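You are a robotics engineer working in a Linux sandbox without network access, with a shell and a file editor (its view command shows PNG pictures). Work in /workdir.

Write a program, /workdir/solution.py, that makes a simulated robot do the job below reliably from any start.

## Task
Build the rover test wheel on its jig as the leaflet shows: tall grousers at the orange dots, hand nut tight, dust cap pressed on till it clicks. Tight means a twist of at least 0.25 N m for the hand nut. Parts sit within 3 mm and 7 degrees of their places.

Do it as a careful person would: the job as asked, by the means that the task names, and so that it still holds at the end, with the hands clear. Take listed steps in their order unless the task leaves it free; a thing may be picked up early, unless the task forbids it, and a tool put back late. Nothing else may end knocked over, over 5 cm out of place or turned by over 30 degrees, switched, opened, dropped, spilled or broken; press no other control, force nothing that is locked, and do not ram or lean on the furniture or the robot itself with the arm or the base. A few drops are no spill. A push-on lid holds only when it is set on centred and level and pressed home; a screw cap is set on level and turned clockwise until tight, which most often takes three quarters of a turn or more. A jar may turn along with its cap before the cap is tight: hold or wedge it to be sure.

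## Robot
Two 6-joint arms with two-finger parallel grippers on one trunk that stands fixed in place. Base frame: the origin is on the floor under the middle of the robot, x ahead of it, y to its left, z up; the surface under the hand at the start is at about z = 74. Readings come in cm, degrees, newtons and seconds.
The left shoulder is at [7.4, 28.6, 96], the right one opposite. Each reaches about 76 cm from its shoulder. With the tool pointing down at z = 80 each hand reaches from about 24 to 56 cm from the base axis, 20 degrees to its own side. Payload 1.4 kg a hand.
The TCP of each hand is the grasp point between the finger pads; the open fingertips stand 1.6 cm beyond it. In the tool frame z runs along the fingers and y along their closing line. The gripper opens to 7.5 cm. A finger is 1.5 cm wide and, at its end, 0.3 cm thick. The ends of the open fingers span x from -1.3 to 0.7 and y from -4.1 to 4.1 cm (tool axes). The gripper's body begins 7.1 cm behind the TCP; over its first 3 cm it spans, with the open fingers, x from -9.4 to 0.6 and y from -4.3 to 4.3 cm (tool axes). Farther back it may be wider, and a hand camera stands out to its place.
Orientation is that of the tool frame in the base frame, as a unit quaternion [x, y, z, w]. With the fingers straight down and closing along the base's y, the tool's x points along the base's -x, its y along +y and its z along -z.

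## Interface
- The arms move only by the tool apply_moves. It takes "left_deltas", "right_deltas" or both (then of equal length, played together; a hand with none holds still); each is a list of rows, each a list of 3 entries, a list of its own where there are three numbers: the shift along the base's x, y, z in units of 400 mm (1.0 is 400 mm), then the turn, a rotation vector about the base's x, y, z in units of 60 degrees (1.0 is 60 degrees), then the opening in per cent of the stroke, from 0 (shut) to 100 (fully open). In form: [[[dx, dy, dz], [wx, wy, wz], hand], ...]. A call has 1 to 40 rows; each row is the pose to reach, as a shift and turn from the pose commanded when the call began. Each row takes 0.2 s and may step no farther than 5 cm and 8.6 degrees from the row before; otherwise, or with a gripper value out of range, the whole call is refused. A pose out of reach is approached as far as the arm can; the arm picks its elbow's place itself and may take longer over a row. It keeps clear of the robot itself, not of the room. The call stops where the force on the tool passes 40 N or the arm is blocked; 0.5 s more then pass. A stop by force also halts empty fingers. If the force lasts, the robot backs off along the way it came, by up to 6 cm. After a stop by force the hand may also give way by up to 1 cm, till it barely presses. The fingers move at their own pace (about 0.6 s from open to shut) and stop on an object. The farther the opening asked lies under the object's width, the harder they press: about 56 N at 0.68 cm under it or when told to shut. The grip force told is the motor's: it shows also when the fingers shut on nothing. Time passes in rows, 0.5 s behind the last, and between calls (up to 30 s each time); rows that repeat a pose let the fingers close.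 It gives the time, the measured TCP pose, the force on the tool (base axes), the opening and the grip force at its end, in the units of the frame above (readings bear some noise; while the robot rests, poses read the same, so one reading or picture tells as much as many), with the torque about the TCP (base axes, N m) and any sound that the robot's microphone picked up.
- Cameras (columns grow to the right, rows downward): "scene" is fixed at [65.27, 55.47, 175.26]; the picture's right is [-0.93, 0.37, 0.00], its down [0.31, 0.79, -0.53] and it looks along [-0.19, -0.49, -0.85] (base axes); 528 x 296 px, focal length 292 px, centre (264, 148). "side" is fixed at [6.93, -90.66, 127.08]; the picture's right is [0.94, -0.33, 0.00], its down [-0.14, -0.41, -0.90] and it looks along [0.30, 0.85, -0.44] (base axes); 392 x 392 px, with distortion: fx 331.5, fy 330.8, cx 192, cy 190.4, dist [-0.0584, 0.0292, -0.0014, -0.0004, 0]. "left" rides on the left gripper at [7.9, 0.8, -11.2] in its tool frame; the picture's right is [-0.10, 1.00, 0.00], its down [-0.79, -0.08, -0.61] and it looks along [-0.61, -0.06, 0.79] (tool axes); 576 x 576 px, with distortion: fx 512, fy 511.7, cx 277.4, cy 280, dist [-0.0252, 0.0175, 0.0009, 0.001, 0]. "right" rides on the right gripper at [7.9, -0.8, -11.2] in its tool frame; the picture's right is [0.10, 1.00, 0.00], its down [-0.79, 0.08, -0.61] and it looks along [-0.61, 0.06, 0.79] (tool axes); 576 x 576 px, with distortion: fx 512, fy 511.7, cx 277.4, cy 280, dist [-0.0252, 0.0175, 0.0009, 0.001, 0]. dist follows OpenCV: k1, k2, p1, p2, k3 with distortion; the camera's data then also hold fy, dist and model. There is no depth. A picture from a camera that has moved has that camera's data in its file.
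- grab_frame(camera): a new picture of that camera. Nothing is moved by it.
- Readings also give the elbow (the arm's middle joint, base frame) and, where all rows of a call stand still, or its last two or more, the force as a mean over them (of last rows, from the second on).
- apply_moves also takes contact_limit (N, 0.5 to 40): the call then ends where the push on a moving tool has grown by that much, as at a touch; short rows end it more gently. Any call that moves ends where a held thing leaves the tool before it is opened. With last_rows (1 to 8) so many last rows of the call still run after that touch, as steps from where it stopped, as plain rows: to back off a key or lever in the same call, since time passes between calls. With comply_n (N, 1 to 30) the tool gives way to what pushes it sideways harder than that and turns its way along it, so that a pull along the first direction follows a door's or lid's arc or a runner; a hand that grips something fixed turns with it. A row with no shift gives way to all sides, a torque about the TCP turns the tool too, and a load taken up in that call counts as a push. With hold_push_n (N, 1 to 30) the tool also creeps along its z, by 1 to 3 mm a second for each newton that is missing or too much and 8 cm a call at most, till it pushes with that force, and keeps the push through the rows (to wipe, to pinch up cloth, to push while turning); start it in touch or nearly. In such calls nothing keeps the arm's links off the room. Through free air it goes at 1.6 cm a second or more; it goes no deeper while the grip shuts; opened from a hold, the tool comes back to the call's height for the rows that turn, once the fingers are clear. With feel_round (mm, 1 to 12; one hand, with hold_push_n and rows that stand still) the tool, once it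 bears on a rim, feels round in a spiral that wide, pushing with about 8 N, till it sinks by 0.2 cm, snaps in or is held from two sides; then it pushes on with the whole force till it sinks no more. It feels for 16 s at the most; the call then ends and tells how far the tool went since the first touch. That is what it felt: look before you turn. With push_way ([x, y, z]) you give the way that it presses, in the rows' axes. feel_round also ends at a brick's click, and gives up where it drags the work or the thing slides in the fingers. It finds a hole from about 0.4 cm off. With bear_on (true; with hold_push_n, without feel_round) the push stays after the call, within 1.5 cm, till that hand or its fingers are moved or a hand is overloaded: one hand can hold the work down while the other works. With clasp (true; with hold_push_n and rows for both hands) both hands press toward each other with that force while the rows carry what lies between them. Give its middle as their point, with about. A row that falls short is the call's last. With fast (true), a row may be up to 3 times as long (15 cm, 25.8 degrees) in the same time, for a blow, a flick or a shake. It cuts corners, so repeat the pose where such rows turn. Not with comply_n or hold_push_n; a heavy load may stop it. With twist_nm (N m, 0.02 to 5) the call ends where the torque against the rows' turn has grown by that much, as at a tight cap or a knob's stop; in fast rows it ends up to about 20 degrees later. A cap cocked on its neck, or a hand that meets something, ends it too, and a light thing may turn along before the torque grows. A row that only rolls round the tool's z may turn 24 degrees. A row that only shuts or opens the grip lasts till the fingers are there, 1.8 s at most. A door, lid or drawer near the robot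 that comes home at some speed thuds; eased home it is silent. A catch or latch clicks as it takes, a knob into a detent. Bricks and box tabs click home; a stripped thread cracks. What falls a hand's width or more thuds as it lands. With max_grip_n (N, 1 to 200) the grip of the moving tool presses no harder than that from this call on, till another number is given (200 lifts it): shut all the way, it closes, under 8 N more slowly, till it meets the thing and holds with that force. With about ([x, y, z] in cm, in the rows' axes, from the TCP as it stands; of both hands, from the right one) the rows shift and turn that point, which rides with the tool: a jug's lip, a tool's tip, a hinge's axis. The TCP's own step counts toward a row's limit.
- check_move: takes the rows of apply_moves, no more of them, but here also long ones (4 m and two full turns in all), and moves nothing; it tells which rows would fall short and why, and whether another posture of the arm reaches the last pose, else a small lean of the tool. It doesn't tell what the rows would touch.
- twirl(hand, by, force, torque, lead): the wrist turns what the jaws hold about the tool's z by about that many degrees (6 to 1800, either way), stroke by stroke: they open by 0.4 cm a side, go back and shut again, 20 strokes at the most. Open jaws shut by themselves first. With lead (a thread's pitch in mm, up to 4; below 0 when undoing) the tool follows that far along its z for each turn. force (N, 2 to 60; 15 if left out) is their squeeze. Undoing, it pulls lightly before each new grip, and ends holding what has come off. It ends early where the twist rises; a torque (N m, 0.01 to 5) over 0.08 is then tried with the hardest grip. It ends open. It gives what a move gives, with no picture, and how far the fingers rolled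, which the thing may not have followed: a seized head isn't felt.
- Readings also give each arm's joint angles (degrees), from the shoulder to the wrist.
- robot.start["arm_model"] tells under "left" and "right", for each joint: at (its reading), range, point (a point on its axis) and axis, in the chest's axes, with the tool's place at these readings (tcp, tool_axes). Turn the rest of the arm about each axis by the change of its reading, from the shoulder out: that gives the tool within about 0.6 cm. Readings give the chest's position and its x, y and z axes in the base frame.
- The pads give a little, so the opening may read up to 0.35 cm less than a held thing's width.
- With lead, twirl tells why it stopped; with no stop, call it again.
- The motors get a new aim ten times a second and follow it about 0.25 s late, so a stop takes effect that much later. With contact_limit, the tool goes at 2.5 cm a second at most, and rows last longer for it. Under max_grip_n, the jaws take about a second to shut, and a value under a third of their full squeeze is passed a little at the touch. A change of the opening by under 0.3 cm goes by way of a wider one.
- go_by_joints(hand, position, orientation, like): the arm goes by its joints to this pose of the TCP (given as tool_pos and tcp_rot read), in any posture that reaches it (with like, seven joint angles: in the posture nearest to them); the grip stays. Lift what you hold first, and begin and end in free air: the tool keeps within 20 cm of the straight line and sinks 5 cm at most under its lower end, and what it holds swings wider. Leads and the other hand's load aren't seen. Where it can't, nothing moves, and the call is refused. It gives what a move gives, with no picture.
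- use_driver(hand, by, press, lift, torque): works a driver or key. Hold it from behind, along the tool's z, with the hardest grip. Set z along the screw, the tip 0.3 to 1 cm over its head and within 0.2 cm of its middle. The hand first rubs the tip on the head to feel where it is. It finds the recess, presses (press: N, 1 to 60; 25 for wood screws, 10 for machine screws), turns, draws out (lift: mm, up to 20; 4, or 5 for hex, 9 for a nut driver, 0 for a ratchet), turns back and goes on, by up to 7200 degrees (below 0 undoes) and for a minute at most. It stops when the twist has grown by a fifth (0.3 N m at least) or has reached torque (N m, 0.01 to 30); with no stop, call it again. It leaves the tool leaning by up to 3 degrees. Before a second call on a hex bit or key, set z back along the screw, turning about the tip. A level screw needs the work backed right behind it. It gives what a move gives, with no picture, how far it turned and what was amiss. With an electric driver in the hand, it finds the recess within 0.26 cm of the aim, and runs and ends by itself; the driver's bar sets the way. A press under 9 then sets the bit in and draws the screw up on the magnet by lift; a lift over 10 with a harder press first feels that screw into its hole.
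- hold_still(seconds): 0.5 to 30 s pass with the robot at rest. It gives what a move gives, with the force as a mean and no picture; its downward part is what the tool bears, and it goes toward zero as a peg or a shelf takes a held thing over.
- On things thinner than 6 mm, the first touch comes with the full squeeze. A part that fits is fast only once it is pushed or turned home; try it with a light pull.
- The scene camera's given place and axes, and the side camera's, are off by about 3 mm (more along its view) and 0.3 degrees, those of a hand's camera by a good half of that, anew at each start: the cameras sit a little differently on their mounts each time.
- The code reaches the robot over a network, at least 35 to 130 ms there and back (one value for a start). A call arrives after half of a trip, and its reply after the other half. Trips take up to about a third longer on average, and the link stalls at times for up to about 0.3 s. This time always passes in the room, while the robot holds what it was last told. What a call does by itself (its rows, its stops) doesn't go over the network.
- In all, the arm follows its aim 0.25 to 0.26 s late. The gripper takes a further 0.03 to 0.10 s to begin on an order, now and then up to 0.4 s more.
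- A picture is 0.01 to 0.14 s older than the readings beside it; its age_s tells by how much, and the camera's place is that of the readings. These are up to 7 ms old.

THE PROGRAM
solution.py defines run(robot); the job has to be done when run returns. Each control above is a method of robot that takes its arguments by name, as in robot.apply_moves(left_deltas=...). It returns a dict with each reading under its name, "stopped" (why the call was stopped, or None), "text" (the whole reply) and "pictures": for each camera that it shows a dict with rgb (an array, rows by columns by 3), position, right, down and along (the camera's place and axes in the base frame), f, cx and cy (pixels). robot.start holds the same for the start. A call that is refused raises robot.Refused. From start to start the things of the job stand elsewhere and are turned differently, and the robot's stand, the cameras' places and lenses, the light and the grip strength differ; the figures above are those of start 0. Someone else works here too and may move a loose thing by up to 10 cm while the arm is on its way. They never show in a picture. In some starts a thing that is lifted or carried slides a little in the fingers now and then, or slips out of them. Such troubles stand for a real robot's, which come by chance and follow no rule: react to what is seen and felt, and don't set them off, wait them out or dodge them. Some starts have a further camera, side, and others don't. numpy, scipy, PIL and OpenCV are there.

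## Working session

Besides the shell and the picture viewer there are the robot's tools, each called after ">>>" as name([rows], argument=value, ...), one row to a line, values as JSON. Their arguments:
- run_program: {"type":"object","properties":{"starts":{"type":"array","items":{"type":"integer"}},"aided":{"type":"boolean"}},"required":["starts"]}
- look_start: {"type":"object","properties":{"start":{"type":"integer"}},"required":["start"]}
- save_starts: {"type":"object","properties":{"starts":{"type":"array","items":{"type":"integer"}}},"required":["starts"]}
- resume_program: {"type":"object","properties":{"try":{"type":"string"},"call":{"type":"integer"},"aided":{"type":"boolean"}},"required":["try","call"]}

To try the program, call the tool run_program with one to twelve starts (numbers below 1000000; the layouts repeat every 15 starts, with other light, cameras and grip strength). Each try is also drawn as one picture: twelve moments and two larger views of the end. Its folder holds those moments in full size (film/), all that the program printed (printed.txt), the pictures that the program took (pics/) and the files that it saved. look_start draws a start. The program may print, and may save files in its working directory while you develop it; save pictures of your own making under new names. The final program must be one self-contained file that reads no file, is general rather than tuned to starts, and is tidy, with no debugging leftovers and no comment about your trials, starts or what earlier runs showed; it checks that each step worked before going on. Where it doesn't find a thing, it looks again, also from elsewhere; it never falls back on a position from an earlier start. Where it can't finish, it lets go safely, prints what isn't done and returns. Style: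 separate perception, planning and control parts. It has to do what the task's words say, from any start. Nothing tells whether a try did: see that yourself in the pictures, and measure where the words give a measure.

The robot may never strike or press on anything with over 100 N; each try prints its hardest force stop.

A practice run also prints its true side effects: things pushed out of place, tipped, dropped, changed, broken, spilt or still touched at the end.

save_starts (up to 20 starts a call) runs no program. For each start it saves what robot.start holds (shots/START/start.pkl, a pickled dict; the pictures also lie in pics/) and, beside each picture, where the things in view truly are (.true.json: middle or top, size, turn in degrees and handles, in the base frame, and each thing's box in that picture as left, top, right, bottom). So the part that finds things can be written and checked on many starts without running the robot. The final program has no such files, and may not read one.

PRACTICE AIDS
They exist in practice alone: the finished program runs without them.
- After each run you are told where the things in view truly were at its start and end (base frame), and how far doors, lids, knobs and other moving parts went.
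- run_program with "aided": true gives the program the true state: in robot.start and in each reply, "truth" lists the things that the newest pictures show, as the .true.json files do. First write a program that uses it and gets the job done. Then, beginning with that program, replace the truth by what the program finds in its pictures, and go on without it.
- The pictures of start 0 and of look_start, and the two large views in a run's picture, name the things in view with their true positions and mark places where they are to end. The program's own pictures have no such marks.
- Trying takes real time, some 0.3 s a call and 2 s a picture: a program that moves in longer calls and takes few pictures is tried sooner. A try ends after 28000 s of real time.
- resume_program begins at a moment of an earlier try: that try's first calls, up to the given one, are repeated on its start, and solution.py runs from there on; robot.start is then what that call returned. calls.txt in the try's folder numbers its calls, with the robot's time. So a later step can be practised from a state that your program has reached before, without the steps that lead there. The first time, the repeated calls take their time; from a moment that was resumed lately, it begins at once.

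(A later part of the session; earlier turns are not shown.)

```bash
cd /workdir && wc -l src/*.py && cat src/h_task.py
```

```text
   163 src/a_geometry.py
   122 src/b_robot.py
   249 src/c_parts.py
   338 src/d_vision.py
   452 src/e_bench.py
   481 src/f_planning.py
   207 src/g_control.py
   558 src/h_task.py
  2570 total


# ======================================================================================
# The task: getting about and finding things
# ======================================================================================

FULL_GRIP = 200


class Workplace:
    """The robot at its bench: it knows where things are and gets its hands there."""

    def __init__(self, robot):
        self.link = Link(robot)
        jig_pose = self.rough_jig_pose()
        self.calibration = Calibration(robot.start, jig_pose)
        self.bench = Bench(jig_pose)
        self.eyes = Eyes(self.calibration, self.bench)
        self.arms = [Arm(self.link, side, self.calibration) for side in SIDES]
        self.planner = Planner(self.bench, self.arms)
        self.empty = {shape: list(seats) for shape, seats in STEPS.items()}

    @property
    def wanted(self):
        return {shape: len(seats) for shape, seats in self.empty.items()}

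    def rough_jig_pose(self):
        """The likeliest place of the jig in any camera's picture."""
        chart, guesses = Chart((22, 78), (-40, 40), 0.5), []
        pictures = self.link.readings["pictures"]
        for again, camera in itertools.product((False, True), ("scene", "left", "right", "side")):
            if camera in pictures:
                view = View(self.link.picture(camera) if again else pictures[camera])
                guesses += guess_flat(view, JIG, chart, MAT_Z, count=1)
                if guesses and guesses[-1][0] > 0.55:
                    break
        if not guesses:
            raise Trouble("the jig is not to be seen")
        return max(guesses, key=lambda guess: guess[0])[1]

    def travel(self, arm, tool, opening=None):
        """Takes a hand to a pose by a free way, with the other arm out of the way."""
        self.park(self.planner.other(arm))
        self.go(arm, arm.reachable(tool), opening)

    def go(self, arm, goal, opening=None, ignore=(), onward=(), trust=1.0):
        width = arm.opening if opening is None else max(opening, arm.opening)
        path, room = self.planner.route(arm, goal, width, ignore)
        arm.go(goal, path, np.maximum(1.4 * room, 1.5), opening, onward, trust)

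    def park(self, arm):
        home = np.array([20.0 * SIDES[arm.side], 2, -2, 75, 0, 0])
        if norm(arm.joints - home) > 10:
            self.go(arm, home)

    def nearest_arm(self, point):
        return min(self.arms, key=lambda arm: norm(arm.chain.base[:2, 3] - point[:2]))

    def look_at(self, arm, point, away, choice=0, **wishes):
        """A view of a point; later choices look from other sides."""
        tools = self.planner.viewpoints(arm, np.array(point, float), away, **wishes)
        if not len(tools):
            return None
        if choice:
            tools = self.planner.spread_out(arm, tools[:25], choice + 1)
        self.travel(arm, tools[min(choice, len(tools) - 1)], None if arm.held else STROKE)
        return arm.look()

    def calibrate(self, arm):
        """Learns an arm's errors from views of the bare jig."""
        sighted, camera = 0, None
        for away in (31, 38):
            tools = self.planner.viewpoints(arm, self.bench.jig.pose[:3, 3] + (0, 0, 4), away, tilt=-20)
            tools = tools[tools[:, 2, 3] > MAT_Z + STUD_TOP + 4]
            for tool in self.planner.spread_out(arm, tools[:60], 4) if len(tools) else ():
                self.travel(arm, tool, STROKE)
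                view = arm.look()
                if camera is None:
                    camera = camera_on_hand(view)
                    arm.camera = view.camera = arm.camera if camera is None else camera
                    self.calibration.place(view)
                if self.eyes.sight_jig(view):
                    sighted += 1
                    self.eyes.sight_holders(view)
            if sighted >= 2:
                return
        raise Trouble(f"the {arm.side} hand's camera does not find the jig")

    def sweep(self, arm, choice):
        """Views of this arm's half of the bench."""
        x, y = self.bench.jig.pose[:2, 3]
        sign, views = SIDES[arm.side], []
        for ahead, aside in ((-19, 10), (0, 20), (-1, 39), (-19, 32)):
            view = self.look_at(arm, (x + ahead, y + sign * aside, MAT_Z), 37, choice, tilt=5, heading=0)
            if view:
                self.eyes.sight_holders(view)
                for shape in (DRUM, COVER):
                    fit = self.eyes.spot_flat(view, shape) if self.wanted[shape] else None
                    if fit and fit.seen > 0.5 and fit.support > 0.6:
                        self.eyes.learn_level(view, fit)
                views.append(view)
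        return views

    def survey(self, choice=0, calibrate=False):
        """Looks over the whole bench and takes stock of the loose parts."""
        views = []
        for arm in self.arms[::-1]:
            if calibrate:
                self.calibrate(arm)
            views += self.sweep(arm, choice)
        for view in views:
            self.calibration.place(view)
        self.eyes.reseat()
        self.eyes.take_stock(views, self.wanted)
        note("survey", [(shape.name, len(self.bench.find(shape))) for shape in STEPS if self.missing(shape)])

    def missing(self, shape):
        return len(self.bench.find(shape)) < self.wanted[shape]

    def search(self, shape, place):
        """Looks for the parts of a shape that are missing, first round a place and then everywhere."""
        point = np.array([*place[:2], MAT_Z])
        arm = self.nearest_arm(point)
        for arm, choice in ((arm, 0), (arm, 1), (self.planner.other(arm), 0)):
            view = self.missing(shape) and self.look_at(arm, point, 36, choice, tilt=5)
            if view:
                self.eyes.sight_holders(view)
                self.eyes.sight_kind(view, shape)
        for choice in range(3):
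            if self.missing(shape) and (choice == 0 or not self.bench.find(shape)):
                self.survey(choice)

    def standing(self, arm, thing, highest, expected=0.0):
        """How much higher than expected a part stands on the jig, seen from here or from elsewhere; or None."""
        heights = []
        for choice in range(4):
            view = arm.look() if choice == 0 else self.look_at(self.nearest_arm(thing.middle), thing.middle, 22,
                                                                choice - 1, tilt=-25)
            if view:
                self.eyes.sight_wheel(view)
                height = self.eyes.sight_seated(view, thing, highest)
                heights += [] if height is None else [height - expected]
            if len(heights) > 1 or (heights and heights[0] < SEATED):
                break
        return min(heights, default=None)


# ======================================================================================
# The task: the nut
# ======================================================================================

class NutDriver:
    """Turns the nut down with one hand, stroke by stroke, and measures the twist that it bears."""

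    # The running grip slips before the twist can do harm. The twist aimed at leaves room for the joints' friction.
    RUNNING_GRIP, SNUG_TWIST, TIGHT_TWIST = 40, 0.15, 0.45
    MOST_TURNS = 12

    def __init__(self, place, nut):
        self.place, self.nut = place, nut
        self.arm, self.grip, self.first, self.last = place.planner.best_stroke()
        self.height, self.snug, self.idle = THREAD_LENGTH, False, [0.12]

    @property
    def axis(self):
        return self.place.bench.jig.pose[:3, 3]

    @property
    def yaw(self):
        return self.first + wrap(yaw_of(self.arm.tool @ inv(self.grip.pose)) - self.first + 90) - 90

    @property
    def twist(self):
        return self.arm.twist(self.axis) - np.median(self.idle)

    def tool(self, yaw, lift=0.0):
        return shift(*self.axis) @ shift(z=NUT_Z + self.height + lift) @ turn(Z, yaw) @ self.grip.pose

    def swing(self, start, end, lift):
        yaws = np.linspace(start, end, 3 + int(abs(end - start) / 8))
        return list(self.arm.reachable([self.tool(yaw, lift) for yaw in yaws]))

    def reach_down(self):
        """Brings the open fingers down beside the nut, by sight."""
        arm, eyes = self.arm, self.place.eyes
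        self.place.travel(arm, self.tool(self.first, 2.8), self.grip.opening)
        view = arm.look()
        eyes.sight_wheel(view)
        height = eyes.sight_seated(view, self.nut, STUD_TOP - NUT_Z)
        self.height = self.height if height is None else max(height, 0.0)
        note(" screw", arm.side, self.first, self.last, tilt_of(self.grip.pose), self.height)
        hover = self.tool(self.first, 1.5)
        arm.go(arm.reachable(hover), onward=arm.straight(hover, self.tool(self.first), 0.6), trust=0.5)

    def take_hold(self, force):
        self.arm.set_opening(0.0, max_grip_n=force)
        if not self.grip.holds(self.arm.opening):
            raise Trouble("the fingers missed the nut")

    def run_down(self):
        """Turns the nut through a stroke, or till it is snug."""
        self.take_hold(self.RUNNING_GRIP)
        try:
            self.arm.follow(self.swing(self.yaw, self.last, -0.25), trust=0.0, twist_nm=self.SNUG_TWIST)
        except Stopped:
            self.snug = True
            return
        self.snug = self.twist > self.SNUG_TWIST
        if not self.snug:
            self.idle.append(self.arm.twist(self.axis))
        note("  stroke", self.height, self.arm.twist(self.axis), (inv(self.place.bench.jig.pose) @ self.arm.tool @ inv(self.grip.pose))[:3, 3], self.arm.reading("grip_force"))

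    def twist_home(self):
        """Turns the snug nut on, little by little. Gives the twist if it gets tight, else None."""
        self.take_hold(FULL_GRIP)
        yaw, twist, start = self.yaw, 0.0, self.yaw
        while twist < self.TIGHT_TWIST:
            yaw -= np.clip((self.TIGHT_TWIST + 0.1 - twist) / 0.3, 0.5, 2.0)
            if yaw < self.last or (yaw < start - 10 and twist < self.SNUG_TWIST):
                self.snug = twist > self.SNUG_TWIST
                return None
            self.arm.follow([self.arm.reachable(self.tool(yaw, -0.1))] * 2, trust=0.0)
            twist = self.twist
            note("  twist", yaw, twist, self.arm.reading("ft_torque"), self.arm.reading("grip_force"))
        return twist

    def swing_back(self):
        yaw = self.yaw
        self.height = max(self.height - THREAD_PITCH * (self.first - yaw) / 360, 0.0)
        rows = [self.arm.reachable(self.tool(yaw))] * 2 + self.swing(yaw, self.first, 0.1)
        self.arm.follow(rows, self.grip.opening, trust=0.5)

    def screw(self):
        self.reach_down()
        for _ in range(math.ceil(360 * self.MOST_TURNS / (self.first - self.last))):
            if not self.snug:
                self.run_down()
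            if self.snug and self.yaw > self.last + 12:
                twist = self.twist_home()
                if twist:
                    return twist
            if self.snug or self.yaw < self.last + 30:
                self.swing_back()
        raise Trouble("the nut does not get tight")

    def tighten(self):
        """Gives the twist (N m) that the tight nut has borne."""
        for tries_left in (3, 2, 1, 0):
            try:
                return self.screw()
            except Trouble as trouble:
                note("TROUBLE", trouble)
                if not tries_left:
                    raise
            finally:
                self.arm.follow([self.arm.joints] * 2, self.grip.opening, trust=0.0)
                self.arm.lift(4.0)


# ======================================================================================
# The task: the leaflet's steps
# ======================================================================================

class Job(Workplace):
    """Takes the parts up one by one, puts them on the jig and sees that they are there."""

    MOST_FAILURES = 8

    def __init__(self, robot):
        super().__init__(robot)
        self.twist, self.doubts = None, []

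    # ----- taking parts up and setting them down

    def inspect(self, move):
        """Looks at the part of a transfer from close by, till it is seen where the hand expects it."""
        arm, thing = move.arm, move.source.thing
        room = self.planner.room_at(arm, thing.pose @ move.taken, move.grip.opening, [thing])
        for _ in range(3):
            expected = thing.pose
            self.travel(arm, self.planner.look_before(arm, expected @ move.taken, thing), STROKE)
            view = arm.look()
            self.eyes.sight_holders(view)
            if thing not in self.eyes.sight_kind(view, thing.shape, thing.middle):
                self.bench.forget(thing)
                raise Trouble(f"the {thing.shape.name} is not where it was")
            change = offset(inv(expected) @ thing.pose)
            note("pick", arm.side, thing.shape.name, thing.middle, "change", change, "cost", move.cost, "seat" if move.target.seat else "stage")
            if self.planner.room_at(arm, thing.pose @ move.taken, move.grip.opening, [thing]) < min(room - 0.25, 0.1):
                raise Trouble(f"the {thing.shape.name} has moved")
            if norm(change[:3]) < 2.0 and norm(change[3:]) < 15:
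                return

    def pick(self, move):
        """Takes up the part of a transfer where it is seen to lie."""
        self.inspect(move)
        arm, thing, grip = move.arm, move.source.thing, move.grip
        grasp = thing.pose @ move.taken
        hover = shift(z=move.source.rise) @ grasp
        descent = arm.straight(hover, shift(z=-grip.press) @ grasp, 1.2)
        self.go(arm, arm.reachable(hover), grip.opening, [thing], descent, trust=0.0)
        miss = (inv(arm.tool) @ grasp @ shift(*PAD))[:3, 3] - PAD
        if norm(miss) > 1.0:
            raise Trouble(f"the fingers do not get down to the {thing.shape.name}")
        arm.set_opening(0.0, max_grip_n=FULL_GRIP)
        note(" miss", miss, "width", arm.opening, grip.width)
        self.bench.forget(thing)
        if not grip.holds(arm.opening):
            raise Trouble(f"the fingers missed the {thing.shape.name}")
        arm.held, arm.bearing = Thing(thing.shape, shift(miss[X], 0, miss[Z]) @ inv(grip.pose)), True
        arm.lift(move.source.rise)
        self.check_held(arm, grip)

    def check_held(self, arm, grip):
        """Sees how the held part sits in the fingers. Gives the view, and the part as it blocks the sight."""
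        view = arm.look()
        if not grip.holds(arm.opening):
            raise Trouble(f"the {arm.held.shape.name} has slipped out of the fingers")
        self.eyes.sight_held(view, arm.held)
        return view, [Thing(arm.held.shape, view.tool @ arm.held.pose)]

    def release(self, arm, grip, rise, resting=True):
        """Lets the held part go and draws the hand up. Gives the part."""
        thing = Thing(arm.held.shape, arm.tool @ arm.held.pose)
        if resting:
            arm.set_bearing(False)
        arm.set_opening(grip.opening)
        arm.held = None
        arm.lift(rise)
        return thing

    def set_down(self, arm, grip, goal):
        """Sets the held part down at a pose on the bench."""
        self.travel(arm, shift(z=3.0) @ self.planner.resting_tool(arm, grip, goal))
        self.eyes.sight_holders(*self.check_held(arm, grip))
        tool = self.planner.resting_tool(arm, grip, goal)
        hover, rest = shift(z=1.5) @ tool, shift(z=-0.3) @ tool
        arm.go(arm.reachable(hover), onward=arm.straight(hover, rest, 0.5), trust=0.0)
        note(" set down", offset(inv(goal) @ arm.tool @ arm.held.pose))
        thing = self.release(arm, grip, 4.0)
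        thing.pose = shift(*(thing.pose - goal)[:2, 3]) @ goal
        self.bench.loose.append(thing)

    def recover(self, move):
        """Frees the hand after a transfer has failed; a part that it still holds is set down."""
        arm = move.arm
        for tries_left in (2, 1, 0):
            try:
                if not (arm.held and move.grip.holds(arm.opening)):
                    arm.held = None
                    arm.set_opening(max(move.grip.opening, arm.opening))
                    arm.lift(4.0)
                    return
                foot = transform(arm.tool @ arm.held.pose, arm.held.shape.corners)[:, Z].min()
                on_jig = norm((arm.tool - self.bench.jig.pose)[:2, 3]) < 12
                arm.lift(max(MAT_Z + STUD_TOP + 1 - foot, 0.5) if on_jig else 2.0)
                self.set_down(arm, move.grip, self.planner.refuge(move) if tries_left else move.origin)
                return
            except Trouble as trouble:
                note("TROUBLE", trouble)
                if not tries_left:
                    raise

    # ----- putting parts on the jig

    def align(self, move):
        """Brings the held part over its seat, by sight. Gives the pose of the seated part."""
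        arm, seat = move.arm, move.target.seat
        goal = self.bench.seat_pose(seat) @ move.twin
        self.travel(arm, shift(z=seat.clear) @ goal @ inv(arm.held.pose))
        for count in range(5):
            if count < 2:
                anchor = self.eyes.sight_wheel(*self.check_held(arm, move.grip))
                goal = self.bench.seat_pose(seat) @ move.twin
                truly(self, arm, goal)
                if self.planner.room_at(arm, shift(z=move.target.drop) @ goal @ inv(arm.held.pose), arm.opening) < -0.3:
                    raise Trouble(f"the {seat.shape.name} sits badly in the fingers")
            hover = shift(z=seat.clear) @ goal
            error = offset(inv(hover) @ arm.tool @ arm.held.pose)
            note("  err", error, anchor and anchor.shape.name)
            if norm(error[:2]) < seat.play and norm(error[3:]) < 1.5:
                break
            arm.go(arm.reachable(hover @ inv(arm.held.pose)), trust=0.6)
        return goal

    def lower(self, arm, goal, height, step, trust=0.0):
        """Lowers the held part toward a height over the goal."""
        wanted = shift(z=height) @ goal
        arm.slide(wanted @ inv(arm.held.pose), step, trust)
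        note(" lower", height, offset(inv(wanted) @ arm.tool @ arm.held.pose))

    def feel(self, arm, goal, height, radii):
        """Circles round the goal with a light push, so that the held part may slip into its guide."""
        angles = np.arange(0, 1080, 45.0)
        circles = [shift(radius * math.cos(angle * RAD), radius * math.sin(angle * RAD), height)
                   for radius, angle in zip(np.linspace(*radii, len(angles)), angles)]
        tools = np.array(circles + [shift(z=height)] * 2) @ goal @ inv(arm.held.pose)
        arm.follow(list(arm.reachable(tools)), trust=0.0)
        note(" FEEL", radii, offset(inv(shift(z=height) @ goal) @ arm.tool @ arm.held.pose))

    def sink(self, arm, goal, height, step, enough):
        """Lowers the held part toward a height, feeling about if need be. Tells whether it got low enough."""
        def sunk():
            error = (arm.tool @ arm.held.pose - goal)[:3, 3]
            return self.link.clicked or (error[Z] < enough and norm(error[:2]) < 0.6)

        self.lower(arm, goal, height, step)
        for radii in ((0.25, 0.5), (0.5, 0.8)):
            if not sunk():
                reached = (arm.tool @ arm.held.pose - goal)[Z, 3]
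                self.feel(arm, goal, max(height, reached - 1.0), radii)
                if height < reached - 1.0:
                    self.lower(arm, goal, height, step)
        return sunk()

    def insert(self, move):
        """Threads the held part on to its guide and takes it down to where it is let go."""
        arm, seat, drop = move.arm, move.target.seat, move.target.drop
        self.link.sounds.clear()
        for _ in range(3):
            goal = self.align(move)
            if seat.clear > seat.entry + 2:
                self.lower(arm, goal, seat.entry + 0.8, 1.2, trust=0.7)
            if self.sink(arm, goal, seat.entry - 1.2, 0.4, seat.entry - 0.6):
                if seat.shape is CAP:
                    if self.click_home(arm):
                        return
                elif self.sink(arm, goal, drop or -0.4, 0.9, drop + 1.0 if drop else SEATED):
                    return
            arm.lift(max(seat.clear - (arm.tool @ arm.held.pose - goal)[Z, 3], 0.5))
        raise Trouble(f"the {seat.shape.name} does not go in")

    def click_home(self, arm):
        """Presses the held cap down, harder and harder, till it clicks. Tells whether it did."""
        for force in range(4, 29, 4):
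            if self.link.clicked or not arm.press(force):
                break
            note(" press", force, (inv(self.bench.jig.pose) @ arm.tool @ arm.held.pose)[:3, 3], tilt_of(arm.tool @ arm.held.pose), arm.reading("ft_force"))
        arm.press(0.0)
        return self.link.clicked

    def work_down(self, move):
        """Takes hold of a part that has stuck where it was let go, and works it down."""
        arm, grip, drop = move.arm, move.grip, move.target.drop
        goal = self.bench.seat_pose(move.target.seat) @ move.twin
        self.travel(arm, shift(z=drop + 3.0) @ goal @ grip.pose, grip.opening)
        arm.slide(shift(z=drop) @ goal @ grip.pose, 0.8)
        arm.set_opening(0.0, max_grip_n=FULL_GRIP)
        arm.held, arm.bearing = Thing(move.target.seat.shape, inv(grip.pose)), False
        self.feel(arm, goal, drop - 0.5, (0.3, 0.1))
        self.release(arm, grip, 4.0)

    def mount(self, move):
        """Brings the held part to its seat and sees that it is there."""
        arm, seat, drop = move.arm, move.target.seat, move.target.drop
        self.insert(move)
        self.release(arm, move.grip, min(seat.clear - drop, 7.0), resting=not drop)
        thing = Thing(seat.shape, self.bench.jig.pose @ seat.pose, seat.pose)
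        self.bench.mounted.append(thing)
        expected = THREAD_LENGTH if seat.shape is NUT else 0.0
        height = self.standing(arm, thing, seat.entry, expected)
        note(" STANDING", height)
        if height is None:
            self.bench.mounted.remove(thing)
            self.search(seat.shape, thing.middle)
            if not self.missing(seat.shape):
                raise Trouble(f"the {seat.shape.name} has fallen off")
            self.bench.mounted.append(thing)
        self.empty[seat.shape].remove(seat)
        if height is not None and height > SEATED and seat.shape is not CAP:
            self.work_down(move)
            height = self.standing(arm, thing, seat.entry, expected)
            note(" STANDING", height)
        if height is None or height > SEATED:
            self.doubts.append(f"a {seat.shape.name} is not seen to sit in its place")

    def tighten(self):
        nut = self.bench.find(NUT, self.bench.mounted)[0]
        driver = NutDriver(self, nut)
        self.twist = driver.tighten()
        height = self.standing(driver.arm, nut, STUD_TOP - NUT_Z)
        note(" STANDING", height)
        if height is None or height > SEATED:
            self.doubts.append("the hand nut is tight, but not seen to be down on the washer")

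    # ----- the leaflet

    def install(self, shape):
        """Fills all seats for parts of one shape."""
        failures = 0
        while self.empty[shape]:
            if not self.bench.find(shape):
                self.search(shape, self.bench.jig.middle)
            if not self.bench.find(shape):
                raise Trouble(f"no {shape.name} is to be found")
            move = self.planner.next_transfer(self.empty[shape])
            try:
                self.pick(move)
                if move.target.seat:
                    self.mount(move)
                    failures = 0
                else:
                    self.set_down(move.arm, move.grip, move.target.pose @ move.twin)
                    failures += 0.5
            except Trouble as trouble:
                note("TROUBLE", trouble)
                failures += 1
                place = move.arm.tool[:3, 3]
                self.planner.shun(move)
                self.recover(move)
                if self.empty[move.source.thing.shape]:
                    self.search(move.source.thing.shape, place)
            if failures > self.MOST_FAILURES:
                raise Trouble(f"the {shape.name} does not get to its place")

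    def build(self):
        self.survey(calibrate=True)
        if any(map(self.missing, STEPS)):
            self.survey(1)
        for shape in STEPS:
            self.install(shape)
            if shape is NUT:
                self.tighten()

    def withdraw(self):
        """Takes both hands clear. A part that is still held is lowered on to what lies below it."""
        for arm in self.arms:
            if arm.held:
                foot = transform(arm.tool @ arm.held.pose, arm.held.shape.corners)[:, Z].min()
                with contextlib.suppress(Trouble):
                    arm.slide(shift(z=MAT_Z - foot) @ arm.tool, 0.5, contact_limit=15)
                arm.set_opening(min(arm.opening + 1.5, STROKE))
                arm.held = None
            for rise in (0.0, 8.0):
                with contextlib.suppress(Trouble):
                    if rise:
                        arm.lift(rise)
                    self.park(arm)
                    break

    def report(self):
        undone = [f"{count} x {shape.name} not fitted" for shape, count in self.wanted.items() if count]
        undone += ["the hand nut is not tight"] * (self.twist is None) + self.doubts
        if undone:
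            return "Not done: " + "; ".join(undone) + "."
        return f"The wheel is built: the hand nut bore {self.twist:.2f} N m and the dust cap clicked."


def run(robot):
    job = None
    try:
        job = Job(robot)
        job.build()
    except Trouble as trouble:
        print(f"Stopped: {trouble}.")
    if job:
        job.withdraw()
    print(job.report() if job else "Not done: the wheel is not begun.")
```

```bash
cd /workdir && cat src/f_planning.py
```

```text
# ======================================================================================
# Planning: grips
# ======================================================================================

TILTS = np.arange(-60, 46, 7.5)
GROUSER_GRIP_DEPTH = 1.8


class Grip:
    """A pinch of a part: the tool's pose in the part's frame, and the part's width there."""

    def __init__(self, point, heading, tilt, width, cost=0.0, frame=np.eye(4), press=0.0):
        """The pads meet over the point, with the fingertips down at its height.

        The hand leans by the tilt: below zero it points along the heading with its camera low.
        """
        tool = turn(Z, heading) @ turn(Y, tilt) @ DOWN
        pad, *tips = transform(tool, [PAD, (FINGER_FRONT, 0, 1.6), (FINGER[0][1], 0, 1.6)])
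        lowest = min(tip[Z] for tip in tips)
        self.pose = inv(frame) @ shift(*np.subtract(point, (pad[X], pad[Y], lowest))) @ tool
        self.width, self.opening, self.press = width, max(width, HEAD_WIDTH) + 1.5, press
        self.cost = cost + abs(tilt + 20) / 80

    def holds(self, opening):
        """Whether shut fingers that read this opening have the part between them."""
        return max(self.width - 0.55, 0.14) < opening < self.width + 0.35


def grips_for(shape, stance):
    """The ways to pinch a part that rests in this stance, but for those that its symmetries give."""
    length, height = shape.high[X], shape.high[Z]
    if shape is DRUM:
        return [Grip((4.7, 0, height - 1.7), heading, tilt, 1.4, cost)
                for heading, cost in ((180, 0.0), (0, 1.0)) for tilt in TILTS]
    if shape is COVER:
        return [Grip((0, 0, 0.5), heading, tilt, 4.76) for heading in range(0, 72, 18) for tilt in TILTS]
    if shape not in GROUSERS:
        levels = {WASHER: ((-0.45, 0.0), (0.0, 1.0)), NUT: ((0.45, 0.0),)}.get(shape, ((0.2, 0.0),))
        return [Grip((0, 0, z), 0, tilt, 2 * length, cost) for z, cost in levels for tilt in TILTS]
    if stance == 0:
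        z = height - GROUSER_GRIP_DEPTH
        ways = [((0.2, 0, z), 0, HEAD_WIDTH, 0.4), ((0.2, 0, z), 180, HEAD_WIDTH, 0.2),
                ((length / 2, 0, z), 90, length, 0.0), ((length / 2, 0, z), -90, length, 0.0)]
        return [Grip(point, heading, tilt, width, cost) for point, heading, width, cost in ways for tilt in TILTS]
    grips = []
    for sign, tilt, along in itertools.product((1, -1), np.arange(-55, 41, 5.0), (-1.5, 0.0, 1.5)):
        if stance == 1:
            grips.append(Grip((along, 0, length - 1.55), 90 - 90 * sign, tilt, BLADE_WIDTH, frame=turn(Y, -90)))
        else:
            grips.append(Grip((length / 2, along, -0.15), 90 * sign, tilt, length, frame=turn(X, 90), press=0.3))
    return grips


class Place:
    """A pose where a part is taken up or let go, and how far it has to move straight up from there."""

    def __init__(self, pose, rise, thing=None, seat=None, drop=0.0):
        self.pose, self.rise, self.thing, self.seat, self.drop = pose, rise, thing, seat, drop
        self.cost = (drop - seat.drops[0]) / 2 if seat else 0.0


class Transfer:
    """One pick and place. `taken` and `put` are the tool's poses in the frames of the two places."""

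    def __init__(self, cost, arm, grip, source, taken, target, put):
        self.cost, self.arm, self.grip = cost, arm, grip
        self.source, self.taken, self.target, self.put = source, taken, target, put

    @property
    def origin(self):
        """The part's pose before the transfer, turned as the grip has it."""
        return self.source.thing.pose @ self.taken @ inv(self.grip.pose)

    @property
    def twin(self):
        """The part's pose in the target's frame, turned as the grip has it."""
        return self.put @ inv(self.grip.pose)


# ======================================================================================
# Planning: room for the arms
# ======================================================================================

def least_distances(centres, radii, things, cap):
    """For each row of spheres, the least distance to any of the things, up to the cap."""
    flat, spans = centres.reshape(-1, 3), np.broadcast_to(radii, centres.shape[:2]).ravel()
    gaps = np.full(len(flat), float(cap))
    low = np.flatnonzero(flat[:, Z] - spans < MAT_Z + STUD_TOP + 2 + cap)
    for thing in things:
        corners = transform(thing.pose, thing.shape.corners)
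        near = low if corners[:, Z].max() < MAT_Z + STUD_TOP + 2 else np.arange(len(flat))
        for axis in (Y, X, Z):
            values, reach = flat[near, axis], spans[near] + cap
            near = near[(values > corners[:, axis].min() - reach) & (values < corners[:, axis].max() + reach)]
        if len(near):
            found = thing.shape.distance(transform(inv(thing.pose), flat[near])) - spans[near]
            gaps[near] = np.minimum(gaps[near], found)
    return gaps.reshape(centres.shape[:2]).min(1)


def ball_gaps(centres, radii, other_centres, other_radii):
    gaps = norm(centres[..., :, None, :] - other_centres[..., None, :, :], axis=-1)
    return (gaps - radii[:, None] - other_radii).min((-1, -2))


class Planner:
    """Finds poses, routes and transfers that the arms can reach with room to spare."""

    LEAST_SLACK, STAGING_COST = 3.0, 2.5
    CLUTTER_TOP = MAT_Z + 5.5
    LINK_RADII = np.concatenate([spheres[:, 3] for spheres in LINK_BALLS.values()])
    # Fingertips may come down to the floor; the rest of the hand keeps well off it.
    FLOOR_GRACE = np.where(HAND_SLIDES == 0, -0.3, np.where(HAND_BALLS[:, Z] > 0.5, 0.7, 0.1))

    def __init__(self, bench, arms):
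        self.bench, self.arms = bench, arms
        self.random = np.random.default_rng(0)
        self.shunned, self.least_room = [], 0.3

    def spheres(self, arm, joints, opening):
        """The centres of the spheres of the hand and of the links."""
        frames = arm.chain.frames(joints)
        local = HAND_BALLS[:, :3] + (np.reshape(opening, (-1, 1)) * HAND_SLIDES)[..., None] * (0, 1, 0)
        links = [transform(frames[k], spheres[:, :3]) for k, spheres in LINK_BALLS.items()]
        return transform(arm.tool_at(joints), local), np.concatenate(links, 1)

    def room(self, arm, joints, opening, ignore=(), held=None, other_arm=False, cap=1.5):
        """The least distance between the arm and all else, for each row of joints."""
        hand, links = self.spheres(arm, joints, opening)
        things = [thing for thing in self.bench.obstacles() if thing not in ignore]
        radii, body, own = HAND_BALLS[:, 3], HAND_SLIDES == 0, len(LINK_BALLS[1]) + len(LINK_BALLS[2]) - 1
        head = body & (HAND_BALLS[:, Z] > -13)
        gaps = [least_distances(hand, radii + 0.3 * body, things, cap),
                least_distances(hand + self.FLOOR_GRACE[:, None] * (0, 0, 1), radii, self.bench.floors, cap),
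                least_distances(links[:, 2:], self.LINK_RADII[2:] + 0.5, things + self.bench.floors, cap),
                2 * ball_gaps(hand[:, head], radii[head], links[:, :own], self.LINK_RADII[:own] + 1.0)]
        if held:
            points = transform(arm.tool_at(joints) @ held.pose, np.unique(held.shape.corners.round(), axis=0))
            gaps.append(least_distances(points, 0.3, things + self.bench.floors, cap))
        if other_arm:
            other = self.other(arm)
            theirs = np.concatenate(self.spheres(other, other.joints[None], other.opening), 1)[0]
            big = np.r_[radii, self.LINK_RADII]
            mine = np.concatenate([hand, links], 1)
            gaps.append(ball_gaps(mine[:, big > 0.6], big[big > 0.6], theirs[big > 0.6], big[big > 0.6] + 2.0))
        return np.min(gaps, axis=0)

    def other(self, arm):
        return next(other for other in self.arms if other is not arm)

    def pose_costs(self, arm, tools, opening, rises=(0.0,), ignore=(), held=None):
        """What it costs to have the tool at each pose and straight above it; inf where it cannot be."""
        shape = tools.shape[:-2]
        tools, opening = tools.reshape(-1, 4, 4), np.broadcast_to(opening, shape).ravel()
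        rises = np.broadcast_to(rises, shape + np.shape(rises)[-1:]).reshape(len(tools), -1)
        live = np.flatnonzero(tools[:, 2, 2] < -0.3)
        for side, pose in self.shunned:
            if side == arm.side:
                live = live[norm((tools[live] - pose)[:, :3] * (8, 8, 8, 1), axis=(1, 2)) > 3.5]
        raised = np.repeat(tools[live, None], rises.shape[1], 1)
        raised[..., 2, 3] += rises[live]
        joints = arm.joints_for(raised)
        slack = arm.chain.slack(joints).min(1)
        live, joints, slack = (values[slack > self.LEAST_SLACK] for values in (live, joints, slack))
        room = np.full(len(live), np.inf)
        for level in range(rises.shape[1]):
            rows = np.flatnonzero(room > self.least_room)
            for some in np.array_split(rows, 1 + len(rows) // 1000) if len(rows) else ():
                found = self.room(arm, joints[some, level], opening[live[some]], ignore, held)
                room[some] = np.minimum(room[some], found)
        comfort = np.maximum(12 - slack, 0) / 10 + np.abs(joints[:, 0, 4:]) @ (1 / 150, 1 / 250)
        costs = np.full(len(tools), np.inf)
        costs[live] = np.where(room > self.least_room, comfort + np.maximum(1.0 - room, 0), np.inf)
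        return costs.reshape(shape)

    def room_at(self, arm, tool, opening, ignore=()):
        """The room that the arm has with the tool at a pose; -inf if it does not reach there."""
        joints = arm.joints_for(tool[None])
        return self.room(arm, joints, opening, ignore)[0] if arm.chain.slack(joints)[0] > 1 else -np.inf

    def raised(self, arm, joints, height):
        """Joints that lift the tool by about this much, letting it tilt a little."""
        weights = np.array([1, 1, 1, 0.1, 0.1, 0.1])
        jacobian = arm.chain.jacobian(joints) * weights[:, None]
        up = np.r_[arm.chain.forward(joints)[2, :3], 0, 0, 0]
        step = np.linalg.solve(jacobian.T @ jacobian + 0.004 * np.eye(6), jacobian.T @ up)
        return joints + step * height

    def route(self, arm, goal, opening, ignore=()):
        """A smooth way to the goal joints, high over the parts, and the room along it."""
        start, shares = arm.joints, np.linspace(0, 1, 41)[:, None]
        low, high = np.minimum(arm.chain.LOW + 2, start), np.maximum(arm.chain.HIGH - 2, start)
        low[2] = min(arm.chain.STRETCHED + 12, start[2])
        lifts = sorted(itertools.product((0, 5, 11, 18, 28), repeat=2), key=lambda pair: sum(pair) + max(pair))
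        detours = [(self.raised(arm, start, a), self.raised(arm, goal, b)) for a, b in lifts]
        detours += [(self.raised(arm, start, 15) + self.random.normal(0, 18, 6),
                     self.raised(arm, goal, 15) + self.random.normal(0, 18, 6)) for _ in range(60)]
        best = None
        for count, (first, second) in enumerate(detours):
            path = np.clip((1 - shares) ** 3 * start + 3 * shares * (1 - shares) * ((1 - shares) * first + shares * second)
                           + shares ** 3 * goal, low, high)
            room = self.room(arm, path, opening, ignore, arm.held, other_arm=True, cap=4.0)
            tools = arm.tool_at(path)
            points = np.vstack([[PAD], transform(arm.held.pose, arm.held.shape.corners)]) if arm.held else [PAD]
            height = transform(tools, points)[..., Z].min(1) - self.CLUTTER_TOP
            ways = [np.maximum(norm(tools[:, :3, 3] - tools[k, :3, 3], axis=1) - 1, 0) for k in (0, -1)]
            lack = [np.minimum(2.0, np.minimum(gap[0] + 0.25 * ways[0], gap[-1] + 0.25 * ways[1])) - gap
                    for gap in (room, height)]
            lack = max(lack[0].max(), 0.5 * lack[1].max())
            if best is None or lack < best[0] - 0.05:
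                best = lack, path, room
            if best[0] < 0.2 or (count >= len(lifts) and best[0] < 0.8):
                break
        _, path, room = best
        if room.min() < min(room[0], room[-1], 0.5) - 0.25:
            raise Trouble(f"the {arm.side} arm has no free way")
        return path, room

    def viewpoints(self, arm, point, away, tilt=-10.0, heading=None):
        """Tool poses from which the camera sees the point from about this far away, best first."""
        bearing = math.degrees(math.atan2(*(point - arm.chain.base[:3, 3])[1::-1]))
        heading = bearing if heading is None else heading
        tools, costs = [], []
        for swing, lean, scale in itertools.product(range(-80, 81, 20), np.arange(-45, 31, 7.5), (0.7, 0.85, 1, 1.2)):
            tool = turn(Z, bearing + swing) @ turn(Y, lean) @ DOWN
            seen = transform(tool @ arm.camera, [unit(np.array([0, -0.3, 1])) * away * scale])[0]
            tools.append(shift(*(point - seen)) @ tool)
            costs.append(abs(lean - tilt) / 20 + abs(wrap(bearing + swing - heading)) / 50 + 4 * abs(scale - 1))
        tools = np.array(tools)
        joints = arm.joints_for(tools)
        good = np.flatnonzero((arm.chain.slack(joints) > 6) & (tools[:, 2, 3] > self.CLUTTER_TOP + 3))
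        if len(good):
            good = good[self.room(arm, joints[good], STROKE, held=arm.held, cap=4.0) > 3.0]
        return tools[good[np.argsort(np.array(costs)[good])]]

    def spread_out(self, arm, tools, count):
        """So many of the poses, as unlike in their joints as can be, in a short order."""
        joints, chosen = arm.joints_for(tools), [0]
        while len(chosen) < min(count, len(tools)):
            chosen.append(int(norm(joints[:, None] - joints[chosen], axis=2).min(1).argmax()))
        order = min(itertools.permutations(chosen[1:]),
                    key=lambda rest: np.abs(np.diff(joints[[0, *rest]], axis=0)).max(1).sum())
        return tools[[0, *order]]

    def look_before(self, arm, tool, thing):
        """A pose from which the open hand sees the thing well and gets to the grasp quickly."""
        options = [(abs(back - 6) / 4 + abs(up - 1.5) / 3 + abs(lean) / 15,
                    shift(z=up) @ tool @ turn(Y, lean) @ shift(z=-back))
                   for back in (4.5, 6, 8, 11) for up in (0, 1.5, 3, 5) for lean in (0, -10, 10, -20, 20)]
        tools = np.array([pose for _, pose in options])
        costs = np.array([cost for cost, _ in options])
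        corners = transform(thing.pose, thing.shape.corners if thing.shape.radius < 5 else [thing.shape.middle])
        seen = transform(inv(tools @ arm.camera), corners)
        good = (seen[..., Y] / seen[..., Z] > -0.5).all(1) & (arm.chain.slack(arm.joints_for(tools)) > 4)
        if good.any():
            good[good] = self.room(arm, arm.joints_for(tools[good]), STROKE) > 1.2
        if good.any():
            return tools[good][costs[good].argmin()]
        views = self.viewpoints(arm, thing.middle, 24, heading=yaw_of(tool) + 180)
        if not len(views):
            raise Trouble(f"the {arm.side} hand cannot see the {thing.shape.name}")
        return views[0]

    def best_stroke(self):
        """The arm and the grip that turn the nut farthest at one go, with its yaws before and after."""
        yaws, options = np.arange(0, 360, 4.0), []
        ignore = [self.bench.jig, *self.bench.find(NUT, self.bench.mounted)]
        for arm, grip in itertools.product(self.arms, grips_for(NUT, 0)):
            tools = shift(*self.bench.jig.pose[:3, 3]) @ turn(Z, yaws) @ grip.pose
            free = np.isfinite(self.pose_costs(arm, tools, grip.opening, (NUT_Z - 0.4, STUD_TOP + 1), ignore))
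            runs = [np.cumprod(np.roll(free, -k - 1)[::-1]).sum() for k in range(len(yaws))]
            first, span = yaws[np.argmax(runs)], 4.0 * (max(runs) - 1)
            spare = max(4.0, (span - 140) / 2)
            options.append((min(span, 150) - 60 * grip.cost, arm, grip, first - spare, first - span + spare))
        _, arm, grip, first, last = max(options, key=lambda option: option[0])
        if first - last < 20:
            raise Trouble("no hand can turn the nut")
        return arm, grip, first, last

    # ----- transfers

    def free_spots(self, clear, ignore=()):
        """A few places on the mat that are this far from everything."""
        bench = self.bench
        points = bench.chart.points[::4, ::4].reshape(-1, 2)
        points = points[bench.off_mat(points) < -3.5]
        things = [thing for thing in bench.things + bench.fittings if thing not in ignore]
        posts = np.stack([np.c_[points, np.full(len(points), MAT_Z + z)] for z in (0.2, 1.5, 4.0)], 1)
        room = least_distances(posts, 0.0, things, clear + 4)
        spots = []
        for wish in ((30, 0), (37, 17), (37, -17), (40, 32), (40, -32)):
            score = np.where(room > clear, room - 0.25 * norm(points - wish, axis=1), -np.inf)
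            if np.isfinite(score.max()) and all(norm(points[score.argmax()] - spot) > 4 for spot in spots):
                spots.append(points[score.argmax()])
        return spots

    def stages(self, shape, stance, ignore=()):
        """Places on the mat where a part can be set down to be taken up anew."""
        rest = shape.stances[stance]
        rest = shift(*-transform(rest, [shape.middle])[0, :2]) @ rest
        return [Place(shift(x, y, MAT_Z) @ turn(Z, yaw) @ rest, 3.0)
                for x, y in self.free_spots(shape.radius + 1.5, ignore)
                for yaw in np.arange(0, max(shape.period, 1), 20)]

    def place_costs(self, arm, shape, grips, places, ignore=()):
        """For each grip and place: the cost of the best of the part's symmetries, and the tool there."""
        local = shape.symmetries @ np.array([grip.pose for grip in grips])[:, None]
        tools = np.array([place.pose for place in places])[:, None] @ local[:, None]
        rises = np.array([place.rise for place in places])[:, None, None] * (0, 0.4, 1)
        openings = np.array([grip.opening for grip in grips])[:, None, None]
        costs = self.pose_costs(arm, tools, openings, rises, ignore)
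        return (costs.min(2) + [place.cost for place in places],
                local[np.arange(len(grips))[:, None], costs.argmin(2)])

    def transfers(self, shape, stance, sources, targets, ignore=()):
        """The cheapest transfer from each source to each target; None where there is none."""
        table = [[None] * len(targets) for _ in sources]
        for arm in self.arms if sources and targets else ():
            grips = grips_for(shape, stance)
            if sources[0].thing:
                found = [self.place_costs(arm, shape, grips, [source], [source.thing]) for source in sources]
                take, taken = (np.concatenate(part, 1) for part in zip(*found))
                usable = np.flatnonzero(np.isfinite(take).any(1))
                if not len(usable):
                    continue
                grips, take, taken = [grips[k] for k in usable], take[usable], taken[usable]
                give, put = self.place_costs(arm, shape, grips, targets, ignore)
            else:
                give, put = self.place_costs(arm, shape, grips, targets, ignore)
                usable = np.flatnonzero(np.isfinite(give).any(1))
                if not len(usable):
                    continue
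                grips, give, put = [grips[k] for k in usable], give[usable], put[usable]
                take, taken = self.place_costs(arm, shape, grips, sources, ignore)
            own = np.array([grip.cost for grip in grips])
            # A hand that leans back over the wheel hides the seat from its own camera.
            lean = (np.array([place.pose for place in targets]) @ put)[..., Z, X]
            blind = np.maximum(4 * lean - 0.5, 0) * [place.seat is not None for place in targets]
            totals = (take + own[:, None])[:, :, None] + (give + blind)[:, None, :]
            for s, t in zip(*np.nonzero(np.isfinite(totals.min(0)))):
                g = totals[:, s, t].argmin()
                if table[s][t] is None or totals[g, s, t] < table[s][t].cost:
                    table[s][t] = Transfer(totals[g, s, t], arm, grips[g], sources[s], taken[g, s],
                                           targets[t], put[g, t])
        return table

    def by_stages(self, source, targets):
        """The first transfer of the cheapest way over one or two stages, and that way's cost."""
        shape, ignore = source.thing.shape, [source.thing]
        stance = shape.stance_of(source.pose)
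        upright = self.stages(shape, 0, ignore)
        onward = costs_of(self.transfers(shape, 0, upright, targets, ignore), targets).min(1, initial=np.inf)
        upright, onward = [place for place, cost in zip(upright, onward) if cost < np.inf], onward[onward < np.inf]
        first = self.transfers(shape, stance, [source], upright, ignore)[0]
        totals = costs_of([first], upright)[0] + onward + self.STAGING_COST
        if totals.min(initial=np.inf) == np.inf and upright:
            between = self.stages(shape, stance, ignore)
            second = costs_of(self.transfers(shape, stance, between, upright, ignore), upright)
            first = self.transfers(shape, stance, [source], between, ignore)[0]
            totals = costs_of([first], between)[0] + (second + onward).min(1) + 2 * self.STAGING_COST
        return (first[totals.argmin()], totals.min()) if totals.min(initial=np.inf) < np.inf else (None, np.inf)

    def toward(self, seats):
        """The next pick and place that brings a loose part toward one of these seats, or None."""
        shape, jig = seats[0].shape, self.bench.jig.pose
        targets = [Place(shift(z=drop) @ jig @ seat.pose, seat.clear - drop, seat=seat, drop=drop)
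                   for seat in seats for drop in seat.drops]
        sources = [Place(thing.pose, 4.0, thing=thing) for thing in self.bench.find(shape)]
        upright = [source for source in sources if shape.stance_of(source.pose) == 0]
        table = self.transfers(shape, 0, upright, targets)
        costs = costs_of(table, targets)
        pairs = zip(*linear_sum_assignment(np.minimum(costs, 2 * self.STAGING_COST + 1)))
        direct = min((table[s][t] for s, t in pairs if table[s][t]), key=lambda move: move.cost, default=None)
        if direct and direct.cost < self.STAGING_COST + 1.5:
            return direct
        for source in sorted(sources, key=lambda source: source not in upright):
            staged, cost = self.by_stages(source, targets)
            if staged:
                return direct if direct and direct.cost < cost else staged
        return direct

    def clearing(self, shape):
        """A pick and place that takes a small part away from beside a part of this shape, or None."""
        pairs = [(norm(thing.middle - other.middle) - shape.radius, other) for thing in self.bench.find(shape)
                 for other in self.bench.loose if other is not thing and other.shape.colour]
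        for _, other in sorted((pair for pair in pairs if pair[0] < 8), key=lambda pair: pair[0]):
            stance = other.shape.stance_of(other.pose)
            moves = self.transfers(other.shape, stance, [Place(other.pose, 4.0, thing=other)],
                                   self.stages(other.shape, stance), [other])[0]
            if any(moves):
                return min(filter(None, moves), key=lambda move: move.cost)
        return None

    def shun(self, move):
        """Keeps later transfers away from the tool pose at which this one has failed."""
        pose = move.target.pose @ move.put if move.arm.held else move.source.thing.pose @ move.taken
        self.shunned.append((move.arm.side, pose))

    def refuge(self, move):
        """A pose at which the held part of a failed transfer can be set down."""
        shape = move.source.thing.shape
        places = self.stages(shape, shape.stance_of(move.origin)) if shape.colour else []
        if places:
            costs, tools = self.place_costs(move.arm, shape, [move.grip], places)
            costs = costs[0] + [distance(place.pose, move.origin) / 50 for place in places]
            if np.isfinite(costs.min()):
                return places[costs.argmin()].pose @ tools[0, costs.argmin()] @ inv(move.grip.pose)
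        return move.origin

    def resting_tool(self, arm, grip, goal):
        """The tool pose that sets the held part down at the goal, as nearly level as the room allows."""
        corners = arm.held.shape.corners
        for share in (0.0, 0.3, 0.6, 1.0):
            tool = blend(goal @ inv(arm.held.pose), goal @ grip.pose, share)
            gap = transform(tool @ arm.held.pose, corners)[:, Z].min() - transform(goal, corners)[:, Z].min()
            tool = shift(z=-gap) @ tool
            if self.room_at(arm, tool, grip.opening) > -0.3:
                return tool
        return shift(z=max((tool - goal @ grip.pose)[Z, 3], 0.0)) @ goal @ grip.pose

    def next_transfer(self, seats):
        """The next pick and place on the way to one of these seats, with less and less room if need be."""
        shape = seats[0].shape
        move = self.toward(seats)
        if move is None and self.shunned:
            self.shunned = []
            move = self.toward(seats)
        usual = self.least_room
        for self.least_room in (0.05, -0.2):
            move = move or self.toward(seats) or self.clearing(shape)
        self.least_room = usual
        if move is None:
            raise Trouble(f"no grip brings a {shape.name} to its place")
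        return move


class Lookout:
    """Picks camera poses that show the bench bit by bit, and then again from other sides."""

    def __init__(self, planner):
        self.points = planner.bench.zone_points(2.0, MAT_Z + 1.5)
        options = [self.options(planner, arm) for arm in planner.arms]
        self.arms = np.repeat(planner.arms, [len(tools) for tools, _, _ in options])
        self.tools, self.joints, self.sees = (np.concatenate(part) for part in zip(*options))
        self.fresh = np.ones(len(self.tools))

    def options(self, planner, arm):
        """An arm's poses over the bench, their joints, and which points each shows clear of the fingers."""
        grid = itertools.product(range(-80, 81, 10), (18, 24, 30, 36, 42), (98, 107), range(-60, 61, 30), (-10, 5, 20))
        foot = shift(*arm.chain.base[:2, 3])
        tools = np.array([foot @ turn(Z, bearing) @ shift(reach, 0, z) @ turn(Z, heading) @ turn(Y, tilt) @ DOWN
                          for bearing, reach, z, heading, tilt in grid])
        tools = tools[(arm.chain.slack(arm.joints_for(tools)) > 6) & (tools[:, Y, 3] * SIDES[arm.side] > -10)]
        tools = tools[planner.room(arm, arm.joints_for(tools), STROKE, cap=4.0) > 3.0]
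        view = arm.first_view
        clear = np.pad(~view.blocked()[1:-1, 1:-1], 1)
        margins = cv2.distanceTransform(np.uint8(clear), cv2.DIST_L2, 3)
        local = transform(inv(tools @ arm.camera), self.points)
        margins = view.sample(margins, view.project(transform(view.pose, local)))
        return tools, arm.joints_for(tools), (margins * local[..., Z] / view.focal[0] > 2.8) & (norm(local, axis=2) < 50)

    def tour(self, place=None):
        """Arms and poses, each with the area that it shows first; round the place at first, if one is given."""
        need, unseen = np.ones(len(self.points)), np.ones(len(self.points), bool)
        if place is not None:
            need += 50 * np.exp(-(norm(self.points[:, :2] - place[:2], axis=1) / 10) ** 2)
        same_arm = np.ones(len(self.tools), bool)
        while True:
            ways = norm(self.joints - [arm.joints for arm in self.arms], axis=1) + 500 * ~same_arm
            best = int(np.argmax(self.sees @ need * self.fresh / (1 + ways / 400)))
            same_arm = self.arms == self.arms[best]
            yield self.arms[best], self.tools[best], 4.0 * (unseen & self.sees[best]).sum()
            unseen &= ~self.sees[best]
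            need[self.sees[best]] *= 0.08
            self.fresh *= 1 - 0.8 * same_arm * np.exp(-(norm(self.joints - self.joints[best], axis=1) / 25) ** 2)


def costs_of(table, targets):
    return np.reshape([move.cost if move else np.inf for row in table for move in row], (len(table), len(targets)))
```

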